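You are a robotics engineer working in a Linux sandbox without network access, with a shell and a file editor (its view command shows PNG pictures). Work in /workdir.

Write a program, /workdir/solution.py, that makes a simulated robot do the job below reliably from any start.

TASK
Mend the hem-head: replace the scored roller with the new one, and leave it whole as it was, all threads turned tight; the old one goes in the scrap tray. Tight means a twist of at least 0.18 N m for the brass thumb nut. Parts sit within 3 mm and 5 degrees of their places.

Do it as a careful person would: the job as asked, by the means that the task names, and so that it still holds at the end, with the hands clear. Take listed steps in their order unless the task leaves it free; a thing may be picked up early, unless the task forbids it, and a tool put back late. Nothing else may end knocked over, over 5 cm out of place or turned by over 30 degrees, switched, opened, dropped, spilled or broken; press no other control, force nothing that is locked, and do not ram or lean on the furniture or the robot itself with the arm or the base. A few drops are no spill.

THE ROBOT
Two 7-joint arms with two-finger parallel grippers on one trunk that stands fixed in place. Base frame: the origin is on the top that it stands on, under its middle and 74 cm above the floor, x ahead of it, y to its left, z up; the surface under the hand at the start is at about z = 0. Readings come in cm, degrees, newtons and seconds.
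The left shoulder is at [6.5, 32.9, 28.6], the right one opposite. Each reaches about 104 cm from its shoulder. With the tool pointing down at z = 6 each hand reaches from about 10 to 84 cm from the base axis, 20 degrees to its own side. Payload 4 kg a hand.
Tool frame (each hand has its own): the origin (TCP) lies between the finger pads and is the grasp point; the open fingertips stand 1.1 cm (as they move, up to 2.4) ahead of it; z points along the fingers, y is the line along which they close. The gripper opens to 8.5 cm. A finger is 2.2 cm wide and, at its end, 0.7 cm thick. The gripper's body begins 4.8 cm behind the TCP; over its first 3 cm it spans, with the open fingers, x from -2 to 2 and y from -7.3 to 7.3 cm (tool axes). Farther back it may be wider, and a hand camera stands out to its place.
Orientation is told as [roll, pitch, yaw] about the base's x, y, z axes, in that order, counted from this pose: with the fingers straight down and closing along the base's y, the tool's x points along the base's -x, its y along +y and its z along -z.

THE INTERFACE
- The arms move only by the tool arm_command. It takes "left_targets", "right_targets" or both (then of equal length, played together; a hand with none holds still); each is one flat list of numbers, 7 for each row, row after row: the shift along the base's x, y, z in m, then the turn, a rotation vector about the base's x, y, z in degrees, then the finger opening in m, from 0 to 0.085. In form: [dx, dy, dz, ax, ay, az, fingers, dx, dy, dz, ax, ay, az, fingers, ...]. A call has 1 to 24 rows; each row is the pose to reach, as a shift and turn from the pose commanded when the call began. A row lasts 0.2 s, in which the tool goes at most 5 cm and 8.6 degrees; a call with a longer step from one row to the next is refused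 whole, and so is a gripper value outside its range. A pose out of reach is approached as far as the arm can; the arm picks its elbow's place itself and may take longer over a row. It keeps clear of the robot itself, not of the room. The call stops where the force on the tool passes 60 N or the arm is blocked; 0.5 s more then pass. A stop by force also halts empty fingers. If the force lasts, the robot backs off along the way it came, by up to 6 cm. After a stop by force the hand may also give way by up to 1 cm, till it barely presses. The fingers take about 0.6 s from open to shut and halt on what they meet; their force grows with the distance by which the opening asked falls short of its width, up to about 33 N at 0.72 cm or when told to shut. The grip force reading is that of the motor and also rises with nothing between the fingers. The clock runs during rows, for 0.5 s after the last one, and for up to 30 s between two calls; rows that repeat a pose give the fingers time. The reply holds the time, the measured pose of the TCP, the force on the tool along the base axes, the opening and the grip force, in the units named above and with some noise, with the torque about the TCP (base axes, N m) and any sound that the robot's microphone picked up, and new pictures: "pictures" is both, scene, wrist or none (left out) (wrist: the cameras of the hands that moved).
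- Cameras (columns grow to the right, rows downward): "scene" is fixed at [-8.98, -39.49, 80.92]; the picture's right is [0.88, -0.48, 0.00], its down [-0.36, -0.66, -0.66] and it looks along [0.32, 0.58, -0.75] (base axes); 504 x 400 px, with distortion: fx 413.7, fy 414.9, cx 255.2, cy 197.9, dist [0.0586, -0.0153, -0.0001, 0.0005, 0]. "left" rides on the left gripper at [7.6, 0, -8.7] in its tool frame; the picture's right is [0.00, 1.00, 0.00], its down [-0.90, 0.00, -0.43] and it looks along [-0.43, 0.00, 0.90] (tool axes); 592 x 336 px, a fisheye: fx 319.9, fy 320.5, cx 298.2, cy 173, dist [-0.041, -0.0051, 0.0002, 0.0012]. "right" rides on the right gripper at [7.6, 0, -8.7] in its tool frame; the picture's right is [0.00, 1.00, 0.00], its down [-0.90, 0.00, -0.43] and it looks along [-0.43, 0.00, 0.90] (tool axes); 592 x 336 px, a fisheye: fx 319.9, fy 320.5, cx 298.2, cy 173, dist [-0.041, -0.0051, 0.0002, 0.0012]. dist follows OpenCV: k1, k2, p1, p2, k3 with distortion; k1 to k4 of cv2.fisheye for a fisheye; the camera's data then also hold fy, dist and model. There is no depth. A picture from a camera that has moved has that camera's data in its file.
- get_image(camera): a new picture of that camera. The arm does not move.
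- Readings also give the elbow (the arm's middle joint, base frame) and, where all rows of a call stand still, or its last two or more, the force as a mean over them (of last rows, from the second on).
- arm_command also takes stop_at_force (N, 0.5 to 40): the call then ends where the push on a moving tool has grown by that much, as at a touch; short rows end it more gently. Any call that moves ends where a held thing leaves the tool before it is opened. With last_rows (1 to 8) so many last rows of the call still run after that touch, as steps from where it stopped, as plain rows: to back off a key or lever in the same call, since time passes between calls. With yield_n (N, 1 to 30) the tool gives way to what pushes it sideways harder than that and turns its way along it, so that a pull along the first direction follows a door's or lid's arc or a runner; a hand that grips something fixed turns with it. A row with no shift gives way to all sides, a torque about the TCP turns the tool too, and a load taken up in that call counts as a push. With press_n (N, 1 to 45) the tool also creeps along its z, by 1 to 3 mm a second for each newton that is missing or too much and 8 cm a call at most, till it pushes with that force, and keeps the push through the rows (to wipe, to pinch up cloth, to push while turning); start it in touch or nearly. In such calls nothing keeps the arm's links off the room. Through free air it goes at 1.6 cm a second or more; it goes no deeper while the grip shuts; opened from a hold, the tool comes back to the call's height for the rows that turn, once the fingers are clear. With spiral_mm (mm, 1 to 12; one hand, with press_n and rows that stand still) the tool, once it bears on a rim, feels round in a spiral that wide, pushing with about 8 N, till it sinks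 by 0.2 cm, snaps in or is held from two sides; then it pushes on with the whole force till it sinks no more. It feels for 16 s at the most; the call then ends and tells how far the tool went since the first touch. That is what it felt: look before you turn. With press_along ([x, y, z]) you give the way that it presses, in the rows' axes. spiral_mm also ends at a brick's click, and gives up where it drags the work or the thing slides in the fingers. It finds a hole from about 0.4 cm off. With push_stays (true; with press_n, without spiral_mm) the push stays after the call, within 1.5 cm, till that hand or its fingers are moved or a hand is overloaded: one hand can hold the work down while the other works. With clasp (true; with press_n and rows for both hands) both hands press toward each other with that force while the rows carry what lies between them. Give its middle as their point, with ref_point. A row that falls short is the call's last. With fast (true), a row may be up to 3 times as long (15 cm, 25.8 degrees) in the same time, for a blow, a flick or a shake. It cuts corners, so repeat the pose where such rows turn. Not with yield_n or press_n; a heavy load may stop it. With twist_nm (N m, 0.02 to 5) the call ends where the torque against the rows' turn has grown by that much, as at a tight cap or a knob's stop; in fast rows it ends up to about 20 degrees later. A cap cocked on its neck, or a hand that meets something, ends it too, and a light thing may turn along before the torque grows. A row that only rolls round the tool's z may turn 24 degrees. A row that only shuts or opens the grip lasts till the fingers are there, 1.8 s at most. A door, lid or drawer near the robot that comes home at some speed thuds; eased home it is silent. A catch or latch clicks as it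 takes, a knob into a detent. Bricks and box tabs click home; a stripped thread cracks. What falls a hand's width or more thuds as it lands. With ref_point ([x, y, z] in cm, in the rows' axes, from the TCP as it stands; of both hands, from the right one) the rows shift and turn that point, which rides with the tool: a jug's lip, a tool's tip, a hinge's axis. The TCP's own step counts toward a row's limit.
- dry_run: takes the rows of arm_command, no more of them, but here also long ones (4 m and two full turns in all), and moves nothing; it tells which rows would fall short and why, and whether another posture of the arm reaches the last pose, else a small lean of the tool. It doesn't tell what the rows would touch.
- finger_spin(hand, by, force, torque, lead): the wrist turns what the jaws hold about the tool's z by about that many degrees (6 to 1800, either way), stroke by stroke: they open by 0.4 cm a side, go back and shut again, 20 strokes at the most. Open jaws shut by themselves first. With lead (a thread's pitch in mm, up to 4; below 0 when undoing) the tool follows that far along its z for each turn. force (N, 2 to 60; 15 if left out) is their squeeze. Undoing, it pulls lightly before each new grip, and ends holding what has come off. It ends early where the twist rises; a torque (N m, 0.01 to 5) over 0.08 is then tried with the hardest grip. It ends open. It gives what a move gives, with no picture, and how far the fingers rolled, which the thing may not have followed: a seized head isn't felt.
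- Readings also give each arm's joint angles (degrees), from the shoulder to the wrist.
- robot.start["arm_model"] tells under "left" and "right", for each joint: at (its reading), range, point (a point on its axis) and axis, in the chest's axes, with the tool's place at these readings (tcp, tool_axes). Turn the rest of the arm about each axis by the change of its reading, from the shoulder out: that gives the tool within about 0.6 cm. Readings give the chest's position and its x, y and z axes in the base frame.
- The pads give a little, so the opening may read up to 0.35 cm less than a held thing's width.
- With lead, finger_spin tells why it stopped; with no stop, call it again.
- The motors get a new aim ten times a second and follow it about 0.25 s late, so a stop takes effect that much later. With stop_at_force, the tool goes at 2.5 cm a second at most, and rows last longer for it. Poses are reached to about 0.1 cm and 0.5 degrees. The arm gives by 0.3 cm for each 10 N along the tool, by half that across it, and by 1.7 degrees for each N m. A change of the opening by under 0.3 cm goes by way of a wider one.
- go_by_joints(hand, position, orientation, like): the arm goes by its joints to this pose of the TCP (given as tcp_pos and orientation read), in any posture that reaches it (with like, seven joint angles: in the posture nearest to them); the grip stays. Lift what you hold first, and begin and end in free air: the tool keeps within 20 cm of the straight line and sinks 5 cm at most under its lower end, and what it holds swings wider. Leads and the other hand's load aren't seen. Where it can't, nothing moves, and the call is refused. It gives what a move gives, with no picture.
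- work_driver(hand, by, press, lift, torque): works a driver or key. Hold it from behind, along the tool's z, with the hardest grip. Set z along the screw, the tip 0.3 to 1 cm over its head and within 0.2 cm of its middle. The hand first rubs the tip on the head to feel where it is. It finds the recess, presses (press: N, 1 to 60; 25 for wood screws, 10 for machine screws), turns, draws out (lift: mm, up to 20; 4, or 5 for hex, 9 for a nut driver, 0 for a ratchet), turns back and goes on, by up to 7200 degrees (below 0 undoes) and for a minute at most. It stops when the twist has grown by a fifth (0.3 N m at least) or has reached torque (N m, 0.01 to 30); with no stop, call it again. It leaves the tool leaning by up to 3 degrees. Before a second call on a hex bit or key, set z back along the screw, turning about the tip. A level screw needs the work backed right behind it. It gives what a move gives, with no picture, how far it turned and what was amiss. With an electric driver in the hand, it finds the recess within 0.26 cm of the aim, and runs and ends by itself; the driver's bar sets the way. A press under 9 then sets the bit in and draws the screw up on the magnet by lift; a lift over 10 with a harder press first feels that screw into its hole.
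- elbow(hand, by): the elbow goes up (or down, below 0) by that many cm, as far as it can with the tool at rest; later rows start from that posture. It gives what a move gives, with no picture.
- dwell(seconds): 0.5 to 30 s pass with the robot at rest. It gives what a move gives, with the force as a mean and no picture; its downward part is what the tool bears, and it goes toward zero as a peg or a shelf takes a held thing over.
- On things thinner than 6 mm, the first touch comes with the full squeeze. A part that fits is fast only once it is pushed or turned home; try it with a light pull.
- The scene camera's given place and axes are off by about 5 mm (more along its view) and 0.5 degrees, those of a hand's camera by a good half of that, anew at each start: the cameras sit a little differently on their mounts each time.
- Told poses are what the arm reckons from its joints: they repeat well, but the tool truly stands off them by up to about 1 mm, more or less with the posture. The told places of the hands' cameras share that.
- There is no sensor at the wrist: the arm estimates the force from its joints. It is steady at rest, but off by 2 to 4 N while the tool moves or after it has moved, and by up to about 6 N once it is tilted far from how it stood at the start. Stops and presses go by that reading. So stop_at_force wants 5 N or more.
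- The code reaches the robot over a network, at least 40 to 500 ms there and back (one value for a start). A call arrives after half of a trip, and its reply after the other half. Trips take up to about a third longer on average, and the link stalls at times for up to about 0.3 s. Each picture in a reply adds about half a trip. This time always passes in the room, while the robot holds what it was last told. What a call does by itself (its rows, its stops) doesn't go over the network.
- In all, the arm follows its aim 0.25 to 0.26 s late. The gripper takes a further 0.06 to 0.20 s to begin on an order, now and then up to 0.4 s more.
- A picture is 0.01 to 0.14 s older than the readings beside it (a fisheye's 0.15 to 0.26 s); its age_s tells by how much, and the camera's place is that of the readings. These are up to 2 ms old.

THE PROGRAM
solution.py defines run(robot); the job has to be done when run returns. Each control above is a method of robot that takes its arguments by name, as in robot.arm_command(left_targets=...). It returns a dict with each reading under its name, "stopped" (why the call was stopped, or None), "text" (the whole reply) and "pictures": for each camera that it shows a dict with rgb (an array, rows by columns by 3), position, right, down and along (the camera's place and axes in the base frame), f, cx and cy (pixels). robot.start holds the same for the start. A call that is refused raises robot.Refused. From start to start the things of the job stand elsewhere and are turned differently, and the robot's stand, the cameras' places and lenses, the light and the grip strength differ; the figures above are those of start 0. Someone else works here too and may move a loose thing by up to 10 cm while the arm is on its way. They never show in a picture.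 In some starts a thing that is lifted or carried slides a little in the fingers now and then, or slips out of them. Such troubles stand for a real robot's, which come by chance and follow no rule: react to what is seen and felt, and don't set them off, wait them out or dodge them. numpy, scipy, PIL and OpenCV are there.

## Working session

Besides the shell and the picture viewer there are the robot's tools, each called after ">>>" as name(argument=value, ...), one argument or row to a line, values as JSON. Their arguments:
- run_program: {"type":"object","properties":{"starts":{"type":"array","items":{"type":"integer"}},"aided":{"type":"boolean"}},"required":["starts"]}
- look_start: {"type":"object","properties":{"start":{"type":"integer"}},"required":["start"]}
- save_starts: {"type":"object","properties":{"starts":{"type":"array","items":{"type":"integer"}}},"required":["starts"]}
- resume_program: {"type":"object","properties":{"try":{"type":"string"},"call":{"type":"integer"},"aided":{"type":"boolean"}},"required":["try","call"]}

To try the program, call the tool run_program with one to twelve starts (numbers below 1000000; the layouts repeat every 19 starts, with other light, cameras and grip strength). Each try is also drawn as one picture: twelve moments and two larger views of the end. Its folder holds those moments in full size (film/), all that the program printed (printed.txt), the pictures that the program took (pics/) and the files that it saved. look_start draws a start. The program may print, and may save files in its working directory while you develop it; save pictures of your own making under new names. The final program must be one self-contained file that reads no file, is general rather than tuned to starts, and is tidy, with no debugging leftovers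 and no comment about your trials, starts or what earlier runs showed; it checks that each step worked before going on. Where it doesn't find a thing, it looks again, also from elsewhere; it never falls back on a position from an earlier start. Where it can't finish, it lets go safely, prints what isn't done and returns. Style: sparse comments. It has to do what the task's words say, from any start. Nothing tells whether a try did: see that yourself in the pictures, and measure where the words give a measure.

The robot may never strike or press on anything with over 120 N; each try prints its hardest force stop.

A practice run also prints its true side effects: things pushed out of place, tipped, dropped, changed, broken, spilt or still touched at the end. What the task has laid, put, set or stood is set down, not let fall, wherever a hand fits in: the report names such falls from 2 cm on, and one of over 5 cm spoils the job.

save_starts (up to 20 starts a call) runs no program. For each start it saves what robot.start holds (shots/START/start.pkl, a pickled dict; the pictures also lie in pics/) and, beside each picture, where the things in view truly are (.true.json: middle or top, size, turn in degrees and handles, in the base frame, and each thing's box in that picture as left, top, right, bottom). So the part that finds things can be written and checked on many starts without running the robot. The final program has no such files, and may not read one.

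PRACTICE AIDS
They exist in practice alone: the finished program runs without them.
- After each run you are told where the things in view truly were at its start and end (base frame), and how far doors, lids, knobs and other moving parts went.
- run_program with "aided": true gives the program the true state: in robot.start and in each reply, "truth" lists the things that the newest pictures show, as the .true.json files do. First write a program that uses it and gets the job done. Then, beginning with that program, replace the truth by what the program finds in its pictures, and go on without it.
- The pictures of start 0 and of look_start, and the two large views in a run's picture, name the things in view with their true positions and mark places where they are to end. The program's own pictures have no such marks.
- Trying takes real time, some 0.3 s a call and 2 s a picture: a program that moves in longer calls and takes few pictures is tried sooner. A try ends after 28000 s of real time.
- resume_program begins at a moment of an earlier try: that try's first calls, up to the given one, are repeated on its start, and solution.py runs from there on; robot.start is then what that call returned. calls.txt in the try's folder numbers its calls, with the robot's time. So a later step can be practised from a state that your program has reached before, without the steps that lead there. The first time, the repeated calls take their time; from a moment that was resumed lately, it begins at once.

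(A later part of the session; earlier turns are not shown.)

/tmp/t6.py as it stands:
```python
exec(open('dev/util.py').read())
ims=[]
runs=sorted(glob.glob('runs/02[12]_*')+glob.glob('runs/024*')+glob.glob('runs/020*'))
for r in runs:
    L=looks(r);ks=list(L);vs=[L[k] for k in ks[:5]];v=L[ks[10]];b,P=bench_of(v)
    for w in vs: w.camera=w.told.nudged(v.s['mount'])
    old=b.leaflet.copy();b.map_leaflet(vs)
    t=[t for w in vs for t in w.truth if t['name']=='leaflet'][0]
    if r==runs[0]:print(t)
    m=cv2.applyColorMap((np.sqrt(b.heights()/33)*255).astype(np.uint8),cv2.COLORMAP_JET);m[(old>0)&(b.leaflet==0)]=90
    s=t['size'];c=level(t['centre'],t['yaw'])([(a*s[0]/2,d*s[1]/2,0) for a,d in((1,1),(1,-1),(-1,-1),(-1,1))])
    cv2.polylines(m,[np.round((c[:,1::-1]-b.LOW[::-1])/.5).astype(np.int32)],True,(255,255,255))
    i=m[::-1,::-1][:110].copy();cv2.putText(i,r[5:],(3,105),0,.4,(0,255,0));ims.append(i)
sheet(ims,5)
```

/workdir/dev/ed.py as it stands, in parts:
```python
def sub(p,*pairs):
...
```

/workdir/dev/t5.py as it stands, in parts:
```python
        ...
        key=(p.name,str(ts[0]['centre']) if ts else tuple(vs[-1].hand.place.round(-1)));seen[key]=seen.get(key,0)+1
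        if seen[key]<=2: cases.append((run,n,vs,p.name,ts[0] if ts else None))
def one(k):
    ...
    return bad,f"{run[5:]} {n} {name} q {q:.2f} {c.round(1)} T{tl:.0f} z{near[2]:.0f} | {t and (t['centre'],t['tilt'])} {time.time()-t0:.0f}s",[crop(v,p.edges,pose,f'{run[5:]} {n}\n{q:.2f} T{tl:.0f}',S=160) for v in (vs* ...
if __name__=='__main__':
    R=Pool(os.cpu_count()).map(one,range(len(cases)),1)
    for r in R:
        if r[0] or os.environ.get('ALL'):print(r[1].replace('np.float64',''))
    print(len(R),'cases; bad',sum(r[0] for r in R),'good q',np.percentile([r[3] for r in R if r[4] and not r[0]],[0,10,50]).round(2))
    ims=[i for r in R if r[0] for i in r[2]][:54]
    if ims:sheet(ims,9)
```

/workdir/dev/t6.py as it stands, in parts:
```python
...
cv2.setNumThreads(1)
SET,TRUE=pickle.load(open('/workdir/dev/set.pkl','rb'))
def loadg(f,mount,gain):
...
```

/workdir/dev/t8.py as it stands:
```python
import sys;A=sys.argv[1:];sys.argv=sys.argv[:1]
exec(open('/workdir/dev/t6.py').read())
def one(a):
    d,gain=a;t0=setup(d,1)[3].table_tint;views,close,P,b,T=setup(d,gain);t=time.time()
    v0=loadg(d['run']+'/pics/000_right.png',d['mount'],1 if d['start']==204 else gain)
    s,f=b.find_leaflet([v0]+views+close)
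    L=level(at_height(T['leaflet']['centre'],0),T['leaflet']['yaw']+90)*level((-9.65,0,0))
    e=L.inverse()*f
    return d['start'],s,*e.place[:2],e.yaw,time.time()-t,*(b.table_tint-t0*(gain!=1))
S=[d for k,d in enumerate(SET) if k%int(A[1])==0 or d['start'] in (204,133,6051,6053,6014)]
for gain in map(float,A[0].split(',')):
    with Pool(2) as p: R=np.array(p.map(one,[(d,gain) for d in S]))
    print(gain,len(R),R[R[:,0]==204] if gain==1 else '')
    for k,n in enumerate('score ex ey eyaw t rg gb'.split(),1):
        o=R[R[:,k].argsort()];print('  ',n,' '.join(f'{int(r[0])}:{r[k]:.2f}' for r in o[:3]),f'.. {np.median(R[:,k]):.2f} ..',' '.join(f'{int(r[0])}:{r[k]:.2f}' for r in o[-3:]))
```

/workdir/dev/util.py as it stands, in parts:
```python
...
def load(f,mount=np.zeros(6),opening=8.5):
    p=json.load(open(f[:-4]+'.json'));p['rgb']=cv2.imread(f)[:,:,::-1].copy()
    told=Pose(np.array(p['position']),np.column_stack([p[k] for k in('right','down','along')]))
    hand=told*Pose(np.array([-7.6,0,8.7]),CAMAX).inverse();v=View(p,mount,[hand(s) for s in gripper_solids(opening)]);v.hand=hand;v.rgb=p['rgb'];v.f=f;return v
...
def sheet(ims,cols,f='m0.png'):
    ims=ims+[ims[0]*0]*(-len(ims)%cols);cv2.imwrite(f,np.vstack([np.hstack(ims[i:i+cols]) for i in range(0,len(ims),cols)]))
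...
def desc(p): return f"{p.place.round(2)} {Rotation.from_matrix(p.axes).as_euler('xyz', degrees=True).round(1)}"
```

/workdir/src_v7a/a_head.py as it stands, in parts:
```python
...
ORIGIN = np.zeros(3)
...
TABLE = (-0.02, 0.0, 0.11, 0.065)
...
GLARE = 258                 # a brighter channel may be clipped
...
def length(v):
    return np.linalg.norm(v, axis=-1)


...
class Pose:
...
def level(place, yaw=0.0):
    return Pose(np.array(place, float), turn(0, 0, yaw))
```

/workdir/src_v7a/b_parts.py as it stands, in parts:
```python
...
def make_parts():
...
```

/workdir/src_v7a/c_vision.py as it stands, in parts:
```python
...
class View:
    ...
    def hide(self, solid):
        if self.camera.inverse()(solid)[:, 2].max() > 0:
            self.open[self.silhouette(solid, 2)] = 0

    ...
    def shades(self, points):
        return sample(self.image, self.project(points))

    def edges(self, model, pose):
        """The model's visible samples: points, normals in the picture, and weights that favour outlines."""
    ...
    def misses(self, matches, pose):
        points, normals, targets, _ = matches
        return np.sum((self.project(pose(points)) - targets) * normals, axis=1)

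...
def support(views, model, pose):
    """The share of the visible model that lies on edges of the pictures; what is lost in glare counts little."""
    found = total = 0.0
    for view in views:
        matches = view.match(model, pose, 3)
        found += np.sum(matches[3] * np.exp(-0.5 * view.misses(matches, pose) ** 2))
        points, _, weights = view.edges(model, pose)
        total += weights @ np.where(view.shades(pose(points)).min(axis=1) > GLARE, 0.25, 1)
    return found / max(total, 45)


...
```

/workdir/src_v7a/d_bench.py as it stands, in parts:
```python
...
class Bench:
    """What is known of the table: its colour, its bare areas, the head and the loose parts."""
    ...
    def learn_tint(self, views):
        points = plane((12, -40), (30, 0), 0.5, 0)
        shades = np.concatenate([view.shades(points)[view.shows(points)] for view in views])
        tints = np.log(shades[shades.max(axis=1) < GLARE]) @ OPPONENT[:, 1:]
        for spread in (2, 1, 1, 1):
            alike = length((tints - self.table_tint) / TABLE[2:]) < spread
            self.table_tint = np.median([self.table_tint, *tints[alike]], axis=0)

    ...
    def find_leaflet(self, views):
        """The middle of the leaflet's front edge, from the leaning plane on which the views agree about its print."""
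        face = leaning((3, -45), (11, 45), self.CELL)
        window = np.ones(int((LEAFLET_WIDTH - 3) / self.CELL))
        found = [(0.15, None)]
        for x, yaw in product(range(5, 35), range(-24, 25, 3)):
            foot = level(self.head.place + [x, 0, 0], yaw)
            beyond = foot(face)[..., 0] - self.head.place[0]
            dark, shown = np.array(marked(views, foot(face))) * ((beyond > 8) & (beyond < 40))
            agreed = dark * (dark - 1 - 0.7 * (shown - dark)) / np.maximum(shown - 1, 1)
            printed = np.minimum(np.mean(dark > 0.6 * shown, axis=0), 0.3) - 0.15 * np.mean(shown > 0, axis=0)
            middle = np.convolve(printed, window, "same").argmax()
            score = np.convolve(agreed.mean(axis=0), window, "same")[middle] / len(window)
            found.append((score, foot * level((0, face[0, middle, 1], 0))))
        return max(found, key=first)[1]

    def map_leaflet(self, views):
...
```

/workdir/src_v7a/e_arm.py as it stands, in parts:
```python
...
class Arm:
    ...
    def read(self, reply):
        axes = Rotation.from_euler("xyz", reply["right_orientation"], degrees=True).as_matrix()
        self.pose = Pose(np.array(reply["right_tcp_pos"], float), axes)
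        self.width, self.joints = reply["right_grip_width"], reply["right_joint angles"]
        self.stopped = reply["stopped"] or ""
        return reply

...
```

>>> run_program(
  starts=[204,6053,6014,6051,133,6000,16,2],
  aided=true,
)

```text
start 204: the program ran to its end; ended at 2061 s after 1194 calls; force stops 0; side effects: none; picture: runs/056_start204/film.png
truly, at the start (base frame, cm): new roller middle [6.4, 18.7, 1.0], turned -22.0 degrees; bevelled pre-hem roller middle [19.0, 16.0, 9.0], turned -90.0 degrees; blue bearing bridge middle [19.0, 19.6, 10.6], turned -90.0 degrees; brass thumb nut middle [19.0, 16.0, 12.1], turned -90.0 degrees; brass thumb nut middle [19.0, 23.2, 12.1], turned -90.0 degrees; scored roller middle [19.0, 16.0, 5.9], turned -90.0 degrees; scrap tray top [21.2, -11.6, 0.4], turned 153.0 degrees; leaflet middle [43.4, 22.4, 13.3], turned -90.0 degrees
truly, at the end (base frame, cm): new roller middle [6.4, 18.7, 1.0], turned -22.0 degrees; bronze spacer middle [26.2, 3.6, 0.6], turned -125.0 degrees; bevelled pre-hem roller middle [38.8, 11.5, 0.9], turned -125.0 degrees; blue bearing bridge middle [35.2, 19.1, 0.6], turned -155.0 degrees; brass thumb nut middle [31.2, 8.5, 0.9], turned -112.0 degrees; brass thumb nut middle [19.2, 2.1, 0.9], turned -111.0 degrees; scored roller middle [21.3, -11.5, 1.4], turned -95.0 degrees; scrap tray top [21.2, -11.6, 0.4], turned 153.0 degrees; scrap tray middle [21.2, -11.6, 1.4], turned 153.0 degrees
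Trying again: the new roller is not where it should be.
Trying again: the new roller was not found.
Trying again: the new roller was not found.
Trying again: the new roller was not found.
Trying again: the new roller was not found.
Trying again: the new roller was not found.
Trying again: the new roller was not found.
Trying again: the new roller was not found.
Stopped: the new roller was not found. Not done: fit the new roller, fit the spacer, fit the bevelled roller, fit the bridge, screw on the shaft nut, screw on the post nut, check the scrap tray.
calls 1194 t 2061.1 cpu 321

start 6053: the simulator could not run this start; take another

start 6014: the simulator could not run this start; take another

start 6051: the program ran to its end; ended at 1204 s after 478 calls; force stops 0; side effects: none; picture: runs/056_start6051/film.png
truly, at the start (base frame, cm): new roller middle [19.1, 1.3, 1.0], turned 78.0 degrees; bevelled pre-hem roller middle [19.0, 16.0, 9.0], turned -90.0 degrees; blue bearing bridge middle [19.0, 19.6, 10.6], turned -90.0 degrees; brass thumb nut middle [19.0, 16.0, 12.1], turned -90.0 degrees; brass thumb nut middle [19.0, 23.2, 12.1], turned -90.0 degrees; scored roller middle [19.0, 16.0, 5.9], turned -90.0 degrees; scrap tray top [11.0, -16.0, 0.4], turned -90.0 degrees; leaflet middle [42.3, 25.7, 13.3], turned -96.0 degrees
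truly, at the end (base frame, cm): new roller middle [19.0, 16.0, 5.9], turned 78.0 degrees; bevelled pre-hem roller middle [19.0, 16.0, 9.0], turned -95.0 degrees; blue bearing bridge middle [19.0, 19.6, 10.6], turned -90.0 degrees; brass thumb nut middle [19.0, 16.0, 12.1], turned -133.0 degrees; brass thumb nut middle [19.0, 23.2, 12.1], turned -148.0 degrees; scored roller middle [10.9, -16.2, 1.4], turned -79.0 degrees; scrap tray top [11.0, -16.0, 0.4], turned -90.0 degrees; scrap tray middle [11.0, -16.0, 1.4], turned -90.0 degrees; leaflet middle [42.3, 25.7, 13.3], turned -96.0 degrees
calls 478 t 1203.6 cpu 98

start 133: the program ran to its end; ended at 1075 s after 480 calls; force stops 0; side effects: none; picture: runs/056_start133/film.png
truly, at the start (base frame, cm): new roller middle [30.9, 8.0, 1.0], turned -179.0 degrees; bronze spacer middle [19.0, 6.0, 7.5], turned -90.0 degrees; bevelled pre-hem roller middle [19.0, 6.0, 9.0], turned -90.0 degrees; blue bearing bridge middle [19.0, 9.6, 10.6], turned -90.0 degrees; brass thumb nut middle [19.0, 6.0, 12.1], turned -90.0 degrees; brass thumb nut middle [19.0, 13.2, 12.1], turned -90.0 degrees; scored roller middle [19.0, 6.0, 5.9], turned -90.0 degrees; scrap tray top [13.3, -12.7, 0.4], turned -91.0 degrees; leaflet middle [49.3, 12.5, 13.3], turned -92.0 degrees; scrap tray middle [13.3, -12.7, 1.4], turned -91.0 degrees
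truly, at the end (base frame, cm): new roller middle [19.0, 6.0, 5.9], turned 151.0 degrees; bronze spacer middle [19.0, 6.0, 7.5], turned -79.0 degrees; bevelled pre-hem roller middle [19.0, 6.0, 9.0], turned -80.0 degrees; blue bearing bridge middle [19.0, 9.6, 10.6], turned -90.0 degrees; brass thumb nut middle [19.0, 6.0, 12.1], turned -136.0 degrees; brass thumb nut middle [19.0, 13.2, 12.1], turned -136.0 degrees; scored roller middle [13.4, -12.9, 1.4], turned -155.0 degrees; scrap tray top [13.3, -12.7, 0.4], turned -91.0 degrees; leaflet middle [49.3, 12.5, 13.3], turned -92.0 degrees; scrap tray middle [13.3, -12.7, 1.4], turned -91.0 degrees
calls 480 t 1074.7 cpu 93

start 6000: the program ran to its end; ended at 1305 s after 529 calls; force stops 0; side effects: none; picture: runs/056_start6000/film.png
truly, at the start (base frame, cm): new roller middle [32.8, 5.3, 1.0], turned -79.0 degrees; bevelled pre-hem roller middle [19.0, 16.0, 9.0], turned -90.0 degrees; blue bearing bridge middle [19.0, 19.6, 10.6], turned -90.0 degrees; brass thumb nut middle [19.0, 16.0, 12.1], turned -90.0 degrees; brass thumb nut middle [19.0, 23.2, 12.1], turned -90.0 degrees; scored roller middle [19.0, 16.0, 5.9], turned -90.0 degrees; scrap tray top [11.0, -16.0, 0.4], turned -90.0 degrees; leaflet middle [49.3, 13.0, 13.3], turned -89.0 degrees
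truly, at the end (base frame, cm): new roller middle [19.0, 16.0, 5.9], turned -141.0 degrees; bevelled pre-hem roller middle [19.0, 16.0, 9.0], turned -80.0 degrees; blue bearing bridge middle [19.0, 19.6, 10.6], turned -90.0 degrees; brass thumb nut middle [19.0, 16.0, 12.1], turned -136.0 degrees; brass thumb nut middle [19.0, 23.2, 12.1], turned -125.0 degrees; scored roller middle [10.9, -16.0, 1.4], turned -81.0 degrees; scrap tray top [11.0, -16.0, 0.4], turned -90.0 degrees; leaflet middle [49.3, 13.0, 13.3], turned -89.0 degrees; scrap tray middle [11.0, -16.0, 1.4], turned -90.0 degrees
Trying again: the new roller is not where it should be.
calls 529 t 1304.7 cpu 108

start 16: the program ran to its end; ended at 1089 s after 476 calls; force stops 0; side effects: none; picture: runs/056_start16/film.png
truly, at the start (base frame, cm): new roller middle [20.3, -4.1, 1.0], turned -143.0 degrees; bevelled pre-hem roller middle [19.0, 16.0, 9.0], turned -90.0 degrees; blue bearing bridge middle [19.0, 19.6, 10.6], turned -90.0 degrees; brass thumb nut middle [19.0, 16.0, 12.1], turned -90.0 degrees; brass thumb nut middle [19.0, 23.2, 12.1], turned -90.0 degrees; scored roller middle [19.0, 16.0, 5.9], turned -90.0 degrees; scrap tray top [11.0, -16.0, 0.4], turned -90.0 degrees; leaflet middle [41.7, 11.5, 13.3], turned -100.0 degrees
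truly, at the end (base frame, cm): new roller middle [19.0, 16.0, 5.9], turned -143.0 degrees; bevelled pre-hem roller middle [19.0, 16.0, 9.0], turned -95.0 degrees; blue bearing bridge middle [19.0, 19.6, 10.6], turned -90.0 degrees; brass thumb nut middle [19.0, 16.0, 12.1], turned -127.0 degrees; brass thumb nut middle [19.0, 23.2, 12.1], turned 173.0 degrees; scored roller middle [10.9, -16.2, 1.4], turned -156.0 degrees; scrap tray top [11.0, -16.0, 0.4], turned -90.0 degrees; leaflet middle [41.7, 11.5, 13.3], turned -100.0 degrees; scrap tray middle [11.0, -16.0, 1.4], turned -90.0 degrees
calls 476 t 1089.3 cpu 90

start 2: the program ran to its end; ended at 1167 s after 570 calls; force stops 0; side effects: none; picture: runs/056_start2/film.png
truly, at the start (base frame, cm): new roller middle [24.1, -3.2, 1.0], turned -87.0 degrees; bevelled pre-hem roller middle [19.0, 16.0, 9.0], turned -90.0 degrees; blue bearing bridge middle [19.0, 19.6, 10.6], turned -90.0 degrees; brass thumb nut middle [19.0, 16.0, 12.1], turned -90.0 degrees; brass thumb nut middle [19.0, 23.2, 12.1], turned -90.0 degrees; scored roller middle [19.0, 16.0, 5.9], turned -90.0 degrees; scrap tray top [11.0, -16.0, 0.4], turned -90.0 degrees; leaflet middle [41.7, 25.1, 13.3], turned -104.0 degrees; scrap tray middle [11.0, -16.0, 1.4], turned -90.0 degrees
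truly, at the end (base frame, cm): new roller middle [19.0, 16.0, 5.9], turned -47.0 degrees; bevelled pre-hem roller middle [19.0, 16.0, 9.0], turned -96.0 degrees; blue bearing bridge middle [19.0, 19.7, 10.6], turned -90.0 degrees; brass thumb nut middle [19.0, 16.0, 12.1], turned -120.0 degrees; brass thumb nut middle [19.0, 23.2, 12.1], turned -98.0 degrees; scored roller middle [11.1, -16.0, 1.4], turned -80.0 degrees; scrap tray top [11.0, -16.0, 0.4], turned -90.0 degrees; scrap tray middle [11.0, -16.0, 1.4], turned -90.0 degrees; leaflet middle [41.7, 25.1, 13.3], turned -104.0 degrees
Trying again: the part left the fingers.
Trying again: the part left the fingers.
calls 570 t 1166.5 cpu 134
```

```bash
cd /workdir; pgrep -f t5.py | wc -l; tail -1 /tmp/t5_new.txt | cut -c1-200; tail -1 /tmp/t5_old.txt | cut -c1-200; pkill -f t5.py; grep "find\|fallen\|confirm\|regard" runs/056_start204/log.txt | sed -E 's/ +/ /g' | cut -c1-150 | head -36; grep -A12 "refit new" runs/056_start6000/log.txt | grep "find\|confirm" | sed -E 's/ +/ /g' | cut -c1-150; python3 - <<'E'
import pickle
print([(e[1],t['centre']) for e in pickle.load(open('/workdir/runs/056_start204/events.pkl','rb')) if e[0]=='look' for t in e[2] if t['name']=='leaflet'][:8])
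E
```

```text
0
191 cases; bad 36 good q [0.6  0.65 0.76]
 find 38 scrap tray 0.64 [ 21.1 -11.65 0. ] [ 0. 0. 153.1] err [-0.1 -0.05 -0. ] true [21.2, -11.6, 1.4] tilt 0 yaw 153.0
 find 38 new roller 0.69 [ 6.27 18.57 0. ] [0. 0. 0.] err [-0.13 -0.13 0. ] true [6.4, 18.7, 1.0] tilt 0 yaw -22.0
 confirm 42 0.76 [18.94 23.14 11.2 ] [ 0. -0. 90.1] err [-0.06 -0.06 -0. ] true [19.0, 23.2, 12.1] tilt 0 yaw -90.0
 regard 95 0.8 [ 0.11 0.02 -2.88] [ 0. -0.2 -0. ] err [-0.14 -0.15 -0.05] true [19.1, 2.1, 6.9] tilt 0 yaw -111.0
 confirm 102 0.79 [19.09 2.05 0. ] [ 0. 0. -155.2] err [-0.11 -0.05 -0. ] true [19.2, 2.1, 0.9] tilt 0 yaw -111.0
 confirm 106 0.77 [18.94 15.95 11.2 ] [ 0. -0. 90.1] err [-0.06 -0.05 -0. ] true [19.0, 16.0, 12.1] tilt 0 yaw -90.0
 regard 162 0.76 [ 0.1 -0.01 -2.84] [0. 1.3 0. ] err [-0.14 -0.05 -0.03] true [31.0, 8.5, 6.9] tilt 0 yaw -112.0
 confirm 169 0.78 [31.08 8.52 0. ] [ 0. 0. -154.8] err [-0.12 0.02 0. ] true [31.2, 8.5, 0.9] tilt 0 yaw -112.0
 confirm 173 0.82 [18.94 19.53 10. ] [ 0. -0. 90.] err [-0.06 -0.07 -0. ] true [19.0, 19.6, 10.6] tilt 0 yaw -90.0
 regard 189 0.86 [ 0.05 0.02 -2.59] [ 0. -0.7 -0.2] err [-0.12 -0.07 -0.02] true [35.1, 19.0, 6.6] tilt 1 yaw -155.0
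 confirm 196 0.9 [35.08 18.99 0. ] [ 0. 0. -155.1] err [-0.12 -0.11 0. ] true [35.2, 19.1, 0.6] tilt 0 yaw -155.0
 confirm 200 0.76 [18.85 15.9 8.1 ] [ 0. -0. 90.1] err [-0.15 -0.1 -0. ] true [19.0, 16.0, 9.0] tilt 0 yaw -90.0
 regard 212 0.72 [ 0.18 0.02 -2.25] [ 0.1 -1.5 -0. ] err [-0.23 -0. -0.01] true [38.7, 11.5, 6.9] tilt 0 yaw -125.0
 confirm 219 0.86 [38.62 11.49 0. ] [ 0. 0. 175.2] err [-0.18 -0.01 0. ] true [38.8, 11.5, 0.9] tilt 0 yaw -125.0
 confirm 223 0.72 [18.84 15.9 6.9 ] [ 0. -0. 90.1] err [-0.16 -0.1 -0. ] true [19.0, 16.0, 7.5] tilt 0 yaw -90.0
 regard 231 0.75 [ 0.14 0.01 -2.7 ] [ 0. -0.2 -0. ] err [-0.29 -0.05 -0.1 ] true [26.2, 3.5, 6.6] tilt 0 yaw -125.0
 confirm 238 0.81 [26.05 3.52 0. ] [ 0. 0. 174.8] err [-0.15 -0.08 -0. ] true [26.2, 3.6, 0.6] tilt 0 yaw -125.0
 confirm 242 0.68 [18.86 15.91 4.9 ] [ 0. -0. 90.1] err [-0.14 -0.09 -0. ] true [19.0, 16.0, 5.9] tilt 0 yaw -90.0
 find 248 scrap tray 0.75 [ 21.14 -11.7 0. ] [ 0. 0. 152.9] err [-0.06 -0.1 -0. ] true [21.2, -11.6, 1.4] tilt 0 yaw 153.0
 confirm 255 0.87 [ 21.13 -11.59 0.4 ] [ 0. 0. -155.2] err [-0.17 -0.09 -0. ] true [21.3, -11.5, 1.4] tilt 0 yaw -95.0
 find 259 new roller 0.49 [ 6.34 18.55 0. ] [0. 0. 0.] err [-0.06 -0.15 0. ] true [6.4, 18.7, 1.0] tilt 0 yaw -22.0
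 confirm 264 0.49 [ 6.34 18.55 0. ] [0. 0. 0.] err [-0.06 -0.15 0. ] true [6.4, 18.7, 1.0] tilt 0 yaw -22.0
 fallen 281 new roller 0.26 [18.99 15.95 6.91] T 0 err [12.59 -2.75 5.91] true [6.4, 18.7, 1.0] tilt 0 yaw -22.0
 find 306 new roller 0.48 [48.9 23.72 0. ] [0. 0. 0.] err [42.5 5.02 0. ] true [6.4, 18.7, 1.0] tilt 0 yaw -22.0
 find 306 new roller 0.38 [61.88 8.39 0. ] [0. 0. 0.] err [ 55.48 -10.31 0. ] true [6.4, 18.7, 1.0] tilt 0 yaw -22.0
 find 306 new roller 0.43 [12.48 25.89 0. ] [0. 0. 0.] err [6.08 7.19 0. ] true [6.4, 18.7, 1.0] tilt 0 yaw -22.0
 find 306 new roller 0.41 [ 6.27 18.58 0. ] [0. 0. 0.] err [-0.13 -0.12 0. ] true [6.4, 18.7, 1.0] tilt 0 yaw -22.0
 find 306 new roller 0.68 [ 6.26 18.61 0. ] [0. 0. 0.] err [-0.14 -0.09 0. ] true [6.4, 18.7, 1.0] tilt 0 yaw -22.0
 fallen 319 new roller 0.43 [ 6.27 18.53 1. ] T 0 err [-0.13 -0.17 0. ] true [6.4, 18.7, 1.0] tilt 0 yaw -22.0
 fallen 332 new roller 0.17 [ 9.47 19.91 1. ] T 0 err [ 3.07 1.21 -0. ] true [6.4, 18.7, 1.0] tilt 0 yaw -22.0
 fallen 355 new roller 0.23 [47.3 27.77 1. ] T 0 err [40.9 9.07 0. ] true [6.4, 18.7, 1.0] tilt 0 yaw -22.0
 fallen 367 new roller 0.02 [35.63 16.56 2.81] T 90 err [29.23 -2.14 1.81] true [6.4, 18.7, 1.0] tilt 0 yaw -22.0
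 fallen 381 new roller 0.48 [ 6.35 18.58 1. ] T 0 err [-0.05 -0.12 -0. ] true [6.4, 18.7, 1.0] tilt 0 yaw -22.0
 fallen 394 new roller 0.18 [ 9.45 17.17 1. ] T 0 err [ 3.05 -1.53 0. ] true [6.4, 18.7, 1.0] tilt 0 yaw -22.0
 fallen 410 new roller 0.25 [18.99 15.96 6.94] T 0 err [12.59 -2.74 5.94] true [6.4, 18.7, 1.0] tilt 0 yaw -22.0
 find 435 new roller 0.43 [50.31 21.55 0. ] [0. 0. 0.] err [43.91 2.85 0. ] true [6.4, 18.7, 1.0] tilt 0 yaw -22.0
 find 240 new roller 0.56 [32.75 5.33 0. ] [0. 0. 0.] err [-0.05 0.03 0. ] true [32.8, 5.3, 1.0] tilt 0 yaw -79.0
 confirm 246 0.04 [32.75 5.33 0. ] [0. 0. 0.] err [-2.45 -6.57 0. ] true [35.2, 11.9, 1.0] tilt 0 yaw -79.0
 confirm 278 0.5 [35.23 12.23 0. ] [0. 0. 8.8] err [-0.07 0.03 0. ] true [35.3, 12.2, 1.0] tilt 0 yaw -76.0
[(4, [43.4, 22.4, 13.3]), (7, [43.4, 22.4, 13.3]), (13, [43.4, 22.4, 13.3]), (16, [43.4, 22.4, 13.3]), (19, [43.4, 22.4, 13.3]), (22, [43.4, 22.4, 13.3]), (26, [43.4, 22.4, 13.3]), (29, [43.4, 22.4, 13.3])]
```

```bash
cd /workdir && cat > /tmp/a.py <<'E'
exec(open('/workdir/dev/util.py').read())
run='runs/056_start204'
ev=[e for e in pickle.load(open(run+'/events.pkl','rb')) if e[0]=='look']
last=None
for e in ev:
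    for t in e[2]:
        if t['name']=='leaflet' and (t['centre'],t['yaw'],t['tilt'])!=last: last=(t['centre'],t['yaw'],t['tilt']);print(e[1],last)
print('map max',ev[12][3]['leaflet'].max(),ev[12][3]['tint'])
fs=sorted(glob.glob(f'{run}/pics/*_right.png'),key=lambda f:int(os.path.basename(f).split('_')[0]))[1:]
N={e[1]:f for e,f in zip(ev,fs)}
ims=[cv2.resize(cv2.imread(N[n]),(444,252)) for n in (4,7,189,212,259,264,281,332)]
sheet(ims,4)
E
python3 /tmp/a.py
```

```text
4 ([43.4, 22.4, 13.3], -90.0, 0)
179 ([45.1, 22.3, 13.3], -86.0, 0)
183 ([50.9, 26.0, 13.3], -77.0, 0)
345 ([52.8, 27.0, 13.3], -83.0, 0)
439 ([55.5, 27.3, 13.3], -90.0, 0)
443 ([55.4, 27.2, 13.3], -90.0, 0)
447 ([55.5, 27.2, 13.3], -90.0, 1)
527 ([55.4, 27.2, 13.3], -90.0, 0)
945 ([56.4, 27.2, 13.9], -90.0, 5)
949 ([55.4, 27.0, 13.3], -90.0, 0)
953 ([57.1, 26.9, 14.2], -90.0, 7)
1003 ([55.3, 26.9, 13.3], -90.0, 0)
1011 ([56.5, 26.9, 13.9], -90.0, 5)
1015 ([55.4, 26.8, 13.3], -90.0, 0)
1019 ([57.0, 26.7, 14.2], -90.0, 7)
1099 ([55.4, 26.4, 13.3], -90.0, 0)
map max 26.5 [0.022 0.035]
```

View /workdir/m0.png

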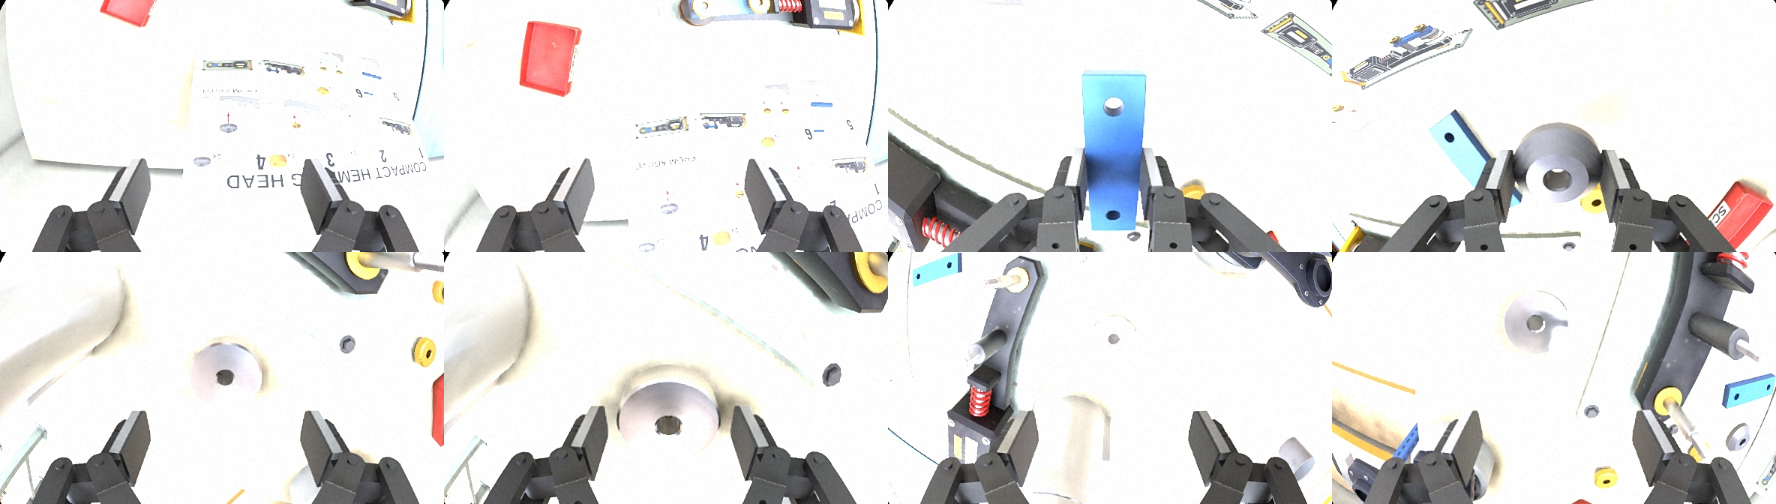

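```bash
cd /workdir && cat > /tmp/a.py <<'E'
exec(open('/workdir/dev/util.py').read())
import time,inspect
run='runs/056_start204'
ev=[e for e in pickle.load(open(run+'/events.pkl','rb')) if e[0]=='look']
s=ev[12][3]
fs=sorted(glob.glob(f'{run}/pics/*_right.png'),key=lambda f:int(os.path.basename(f).split('_')[0]))[1:12]
t=time.time();vs=[load(f,s['mount']) for f in fs];print('load',time.time()-t)
b=Bench(make_parts());b.head=Pose(*s['head'])
m=s['leaflet']>1;print(b.cells[m].min(0),b.cells[m].max(0))
_max=max
def max(f,*a,**k):
    if k and len(f)>100:
        for sc,p in sorted(f,key=first)[::-1][:8]: print(round(sc,2),p and desc(p))
    return _max(f,*a,**k)
b.map_leaflet(vs)
t=time.time()
for tile in b.tiles: vs[0].hide(tile)
print('hide',time.time()-t)
E
python3 /tmp/a.py; wc -l /tmp/t5_*.txt; free -g | head -2
```

```text
load 0.1746671199798584
[ 52. -50.   0.] [65.5  0.   0. ]
0.32 [33.91 20.94 -0.  ] [0. 0. 0.]
0.16 [ 51.91 -23.06  -0.  ] [0. 0. 0.]
0.15 None
0.14 [ 54.09 -23.84  -0.  ] [0. 0. 6.]
0.13 [ 53.88 -21.5   -0.  ] [0. 0. 3.]
0.13 [ 52.98 -23.5   -0.  ] [0. 0. 3.]
0.12 [ 55.01 -24.    -0.  ] [0. 0. 3.]
0.12 [ 52.91 -21.06  -0.  ] [0. 0. 0.]
hide 0.00263214111328125
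    0 /tmp/t5_before.txt
    0 /tmp/t5_new.txt
  192 /tmp/t5_old.txt
  192 total
               total        used        free      shared  buff/cache   available
Mem:               3           0           3           0           0           3
```

```bash
cd /workdir && python3 - <<'E'
exec(open('dev/ed.py').read())
sub('c_vision.py',
(('        found += np.sum(matches[3]','    return found / max'),'''        hits = matches[3] * np.exp(-0.5 * view.misses(matches, pose) ** 2)
        points, _, weights = view.edges(model, pose)
        found += hits.sum()
        missed += (weights - hits) @ np.interp(view.shades(pose(points)).min(axis=1), [GLARE - 25, GLARE], [1, 0.2])
'''),
('found = total = 0.0','found = missed = 0.0'),('found / max(total, 45)','found / max(found + missed, 45)'))
sub('d_bench.py',
('''            alike = length((tints - self.table_tint) / TABLE[2:]) < spread
''','''            alike = (length((tints - self.table_tint) / TABLE[2:]) < spread) & (tints[:, 1] > 0.1)
'''),
(('            agreed = dark','            found.append((score, foot'),'''            agreed = np.mean(dark * (dark - 1 - 0.7 * (shown - dark)) / np.maximum(shown - 1, 1), axis=0)
            printed = np.minimum(np.mean(dark > 0.6 * shown, axis=0), 0.3) - 0.12 * np.mean(shown > 0, axis=0)
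            middle = np.convolve(np.minimum(agreed, 0.2) + printed, window, "same").argmax()
            score = np.convolve(agreed, window, "same")[middle] / len(window)
'''))
import pickle,glob,os
S,T=pickle.load(open('dev/set.pkl','rb'))
d=dict([d for d in S if d['start']==204][0]);d['run']='runs/056_start204'
d['files']=sorted(glob.glob(d['run']+'/pics/*_right.png'),key=lambda f:int(os.path.basename(f).split('_')[0]))[2:12];S.append(d)
pickle.dump((S,T),open('dev/set.pkl','wb'))
E
python3 /tmp/a.py; python3 dev/t8.py 1 1; python3 dev/t8.py 2.1 4
```

```text
load 0.18550944328308105
[ 52. -50.   0.] [65.5  0.   0. ]
0.32 [33.91 20.94 -0.  ] [0. 0. 0.]
0.26 [33.7  19.94 -0.  ] [0. 0. 3.]
0.21 [34.28 22.93 -0.  ] [ 0.  0. -3.]
0.16 [ 51.91 -21.06  -0.  ] [0. 0. 0.]
0.15 None
0.15 [ 53.83 -21.35  -0.  ] [0. 0. 6.]
0.14 [ 52.85 -21.    -0.  ] [0. 0. 3.]
0.13 [ 53.88 -21.5   -0.  ] [0. 0. 3.]
hide 0.0031256675720214844multiprocessing.pool.RemoteTraceback: 
"""
Traceback (most recent call last):
  File "/workdir/dev/t8.py", line 6, in one
    s,f=b.find_leaflet([v0]+views+close)
    ^^^
TypeError: cannot unpack non-iterable Pose object
"""

The above exception was the direct cause of the following exception:

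Traceback (most recent call last):
  File "/workdir/dev/t8.py", line 12, in <module>
    with Pool(2) as p: R=np.array(p.map(one,[(d,gain) for d in S]))
                                  ~~~~~^^^^^^^^^^^^^^^^^^^^^^^^^^^
TypeError: cannot unpack non-iterable Pose object
multiprocessing.pool.RemoteTraceback: 
"""
Traceback (most recent call last):
  File "/workdir/dev/t8.py", line 6, in one
    s,f=b.find_leaflet([v0]+views+close)
    ^^^
TypeError: cannot unpack non-iterable Pose object
"""

The above exception was the direct cause of the following exception:

Traceback (most recent call last):
  File "/workdir/dev/t8.py", line 12, in <module>
    with Pool(2) as p: R=np.array(p.map(one,[(d,gain) for d in S]))
                                  ~~~~~^^^^^^^^^^^^^^^^^^^^^^^^^^^
TypeError: cannot unpack non-iterable Pose object
```

```bash
cd /workdir && cat > /tmp/b.py <<'E'
exec(open('/workdir/dev/util.py').read())
for run in sorted(glob.glob('runs/056*')):
    if not os.path.exists(run+'/events.pkl'): continue
    ev=[e for e in pickle.load(open(run+'/events.pkl','rb')) if e[0]=='look'];s=ev[12][3]
    b=Bench(make_parts());b.head=Pose(*s['head']);m=s['leaflet']>1;print(run,b.cells[m].min(0),b.cells[m].max(0),{tuple(t['centre']) for e in ev for t in e[2] if t['name']=='leaflet'} if '204' not in run else '')
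    if '204' in run:
        fs=sorted(glob.glob(f'{run}/pics/*_right.png'),key=lambda f:int(os.path.basename(f).split('_')[0]))[1:12]
        for k in range(6):
            vs=[load(f,s['mount']+np.random.normal(0,.02,6)) for f in fs];print('   ',b.find_leaflet(vs).place.round(1),end='')
        print()
E
SRC=src_v7a python3 /tmp/b.py; python3 /tmp/b.py | grep -A1 204; python3 - <<'E'
s=open('/workdir/dev/t8.py').read()
s=s.replace("s,f=b.find_leaflet([v0]+views+close)","s,f=0,b.find_leaflet([v0]+views+close) or level(ORIGIN)").replace("'score ex ey eyaw t rg gb'.split(),1):\n","'score ex ey eyaw t rg gb'.split(),1):\n        if n in('score','t'): continue\n")
open('/workdir/dev/t8.py','w').write(s)
E
python3 dev/t8.py 1 1; python3 dev/t8.py 2.1 4
```

```text
runs/056_start133 [ 38.  -10.5   0. ] [65.5 41.   0. ] {(49.3, 12.5, 13.3)}
runs/056_start16 [ 29.  -14.5   0. ] [65.5 41.   0. ] {(41.7, 11.5, 13.3)}
runs/056_start2 [28.  -2.5  0. ] [65.5 55.   0. ] {(41.7, 25.1, 13.3)}
runs/056_start204 [ 52. -50.   0.] [65.5  0.   0. ] 
    [33.9 20.9 -0. ]    [33.9 20.9 -0. ]    [33.9 20.9 -0. ]    [33.9 20.9 -0. ]    [33.9 20.9 -0. ]    [33.9 20.9 -0. ]
runs/056_start6000 [37.5 -9.   0. ] [65.5 42.5  0. ] {(49.3, 13.0, 13.3)}
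runs/056_start6051 [31.5  2.   0. ] [65.5 54.   0. ] {(42.3, 25.7, 13.3)}
runs/056_start204 [ 52. -50.   0.] [65.5  0.   0. ] 
    [33.9 21.4 -0. ]    [33.9 21.4 -0. ]    [33.9 20.9 -0. ]    [33.9 20.9 -0. ]    [33.9 21.9 -0. ]    [33.9 21.9 -0. ]
1.0 101 [[204.      0.      0.158  -2.455   0.      1.612   0.053   0.117]
 [204.      0.      0.158  -2.455   0.      1.545   0.06    0.11 ]]
   ex 19:-0.60 29:-0.48 6000:-0.46 .. 0.07 .. 110:0.48 115:0.48 6047:0.54
   ey 29:-3.49 104:-3.19 123:-3.14 .. -0.06 .. 106:0.40 113:0.46 208:0.49
   eyaw 113:-1.00 208:-1.00 34:-1.00 .. 1.00 .. 48:4.00 13:4.00 17:5.00
   rg 5182:0.03 204:0.05 204:0.06 .. 0.13 .. 133:0.20 54:0.20 6014:0.22
   gb 204:0.11 204:0.12 102:0.13 .. 0.20 .. 2:0.30 133:0.30 6014:0.32
2.1 31 
   ex 115:-0.54 39:-0.49 105:-0.43 .. 0.18 .. 19:0.69 48:0.91 6051:20.51
   ey 11:-15.93 39:-4.45 30:-4.05 .. -2.84 .. 8:0.07 101:0.15 6051:6.91
   eyaw 134:-3.00 11:-3.00 48:-2.00 .. 1.00 .. 6051:3.00 105:4.00 39:6.00
   rg 6014:-0.08 3:-0.01 204:0.00 .. 0.03 .. 101:0.11 11:0.16 0:0.33
   gb 6014:-0.10 3:-0.04 30:-0.01 .. 0.00 .. 6047:0.02 6051:0.02 0:0.03
```

```bash
cd /workdir && sed -i 's/\[1:12\]/[1:13]/' /tmp/a.py /tmp/b.py; SRC=src_v7a python3 /tmp/b.py | grep -A1 204; python3 /tmp/b.py | grep -A1 204; python3 /tmp/a.py
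```

```text
runs/056_start204 [ 52. -50.   0.] [65.5  0.   0. ] 
    [ 51.9 -23.1  -0. ]    [ 51.9 -23.1  -0. ]    [ 51.9 -23.6  -0. ]    [33.9 20.9 -0. ]    [33.9 20.9 -0. ]    [33.9 20.9 -0. ]
runs/056_start204 [ 52. -50.   0.] [65.5  0.   0. ] 
    [33.9 20.9 -0. ]    [33.9 20.9 -0. ]    [33.9 20.9 -0. ]    [33.9 20.9 -0. ]    [33.9 21.4 -0. ]    [33.9 20.9 -0. ]
load 0.20466899871826172
[ 52. -50.   0.] [65.5  0.   0. ]
0.36 [33.91 20.94 -0.  ] [0. 0. 0.]
0.29 [33.55 22.93 -0.  ] [0. 0. 3.]
0.25 [34.31 23.43 -0.  ] [ 0.  0. -3.]
0.17 [32.87  6.   -0.  ] [ 0.  0. -6.]
0.17 [30.45  6.77 -0.  ] [  0.   0. -15.]
0.16 [ 51.91 -21.06  -0.  ] [0. 0. 0.]
0.15 None
0.15 [ 53.83 -21.35  -0.  ] [0. 0. 6.]
hide 0.003200054168701172
```

```bash
cd /workdir && python3 - <<'E'
s=open('dev/t5.py').read()
s=s.replace("if seen[key]<=2:","if seen[key]<=2 and ('204' not in run or n<400):")
s=s[:s.index("if __name__")]+'''if __name__=='__main__':
    L=None;old={' '.join(l.split()[:2]):l.strip() for l in open('/tmp/t5_old.txt')}
    ks=[k for k,c in enumerate(cases) if '204' in c[0] or c[4] and (k%2==0 or c[3] in('new roller','bevelled roller')) or k%6==0]
    R=Pool(2).map(one,ks,1);D=[]
    for r in R:
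        l=r[1].replace('np.float64','');o=old.get(' '.join(l.split()[:2]))
        if not o: print(l);continue
        g=lambda s:(float(s.split(' q ')[1][:4]),np.array(s.split('[')[1].split(']')[0].split(),float))
        (q,c),(qo,co)=g(l),g(o);D.append(q-qo)
        if max(q,qo)>.33 and (abs(q-qo)>.1 or length(c-co)>.3): print(l,'| old',qo,co)
    print(len(R),np.percentile(D,[0,10,50,90,100]).round(2))
'''
open('dev/t10.py','w').write(s)
E
time OMP_NUM_THREADS=1 timeout 560 python3 dev/t10.py 'runs/043*' 'runs/055*' runs/056_start204 | cut -c1-170
```

```text
043_start16 517 shaft nut q 0.67 [12.   8.3  0.9] T46 z20 | ([34.5, -9.7, 1.2], 46) 7s | old 0.71 [34.6 -9.7  1.3]
043_start16 642 post nut q 0.38 [18.8 18.8  8.9] T118 z20 | None 10s | old 0.37 [18.6 18.7  9.5]
043_start16 783 post nut q 0.34 [19.  16.4 13.4] T45 z17 | None 12s | old 0.27 [18.3 15.  10. ]
055_start6014 71 new roller q 0.27 [31.5 20.8  9.7] T53 z31 | ([31.2, 19.8, 1.0], 0) 6s | old 0.74 [31.2 19.8  1. ]
055_start6014 83 new roller q 0.26 [36.9 18.7  8.3] T8 z17 | ([31.2, 19.8, 1.0], 0) 5s | old 0.63 [31.4 19.8  1. ]
056_start204 281 new roller q 0.44 [ 6.4 18.5  1. ] T0 z20 | ([6.4, 18.7, 1.0], 0) 3s
056_start204 319 new roller q 0.54 [ 6.3 18.5  1. ] T0 z20 | ([6.4, 18.7, 1.0], 0) 3s
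056_start204 355 new roller q 0.29 [49.  25.   2.8] T90 z20 | None 4s
056_start204 367 new roller q 0.04 [35.9 16.4  2.8] T90 z20 | None 3s
108 [-0.47  0.    0.    0.    0.15]
real	6m2.767s
user	11m3.468s
sys	0m4.153s
```

```bash
cd /workdir; ls; ls src dev; wc -l src/*.py; cat dev/build.sh; ps aux --sort=-%mem | head -5
```

```text
__pycache__
dev
m0.png
m1.png
pics
runs
shots
solution.py
src
src_v1
src_v2
src_v3
src_v4
src_v5
src_v6
src_v7a
start0
dev:
base0.py
base1.py
build.sh
calls.sh
col.py
drop.py
drop2.py
ed.py
exp_left.py
expo.py
expo2.py
geo.py
j.sh
l.sh
leaf.py
map.py
mkresume.sh
mkset.py
mont.py
moved.py
offset.py
pp.py
rep.py
resume.py
set.pkl
show.py
stat.py
t1.py
t10.py
t2.py
t3.py
t4.py
t5.py
t6.py
t7.py
t8.py
t9.py
util.py
vm.py

src:
a_head.py
b_parts.py
c_vision.py
d_bench.py
e_arm.py
f_job.py
z_dev.py
  121 src/a_head.py
  214 src/b_parts.py
  194 src/c_vision.py
  310 src/d_bench.py
  140 src/e_arm.py
  486 src/f_job.py
   70 src/z_dev.py
 1535 total
#!/bin/sh
cd /workdir
if [ "$1" = final ]; then cat src/[a-y]_*.py > solution.py; else cat src/[a-y]_*.py src/z_dev.py "$@" > solution.py; fi
python3 -m py_compile solution.py && wc -l solution.py
USER       PID %CPU %MEM    VSZ   RSS TTY      STAT START   TIME COMMAND
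root         1  0.5  0.3  66160 13980 ?        S<Ll Dec23   6:29 /process_api --firecracker-init --addr 0.0.0.0:2024 --max-ws-buffer-size 32768 --block-local-connections --log-vsock-port 5002 --control-vsock-port 5001 --listen-vsock-port 2024 --tcp-readiness-only --auth-required
agent    10421  0.0  0.1   7112  4220 ?        R    09:14   0:00 ps aux --sort=-%mem
agent      445  0.0  0.0   5956  3400 ?        Ss   Dec23   0:00 bash /dev/fd/3
```

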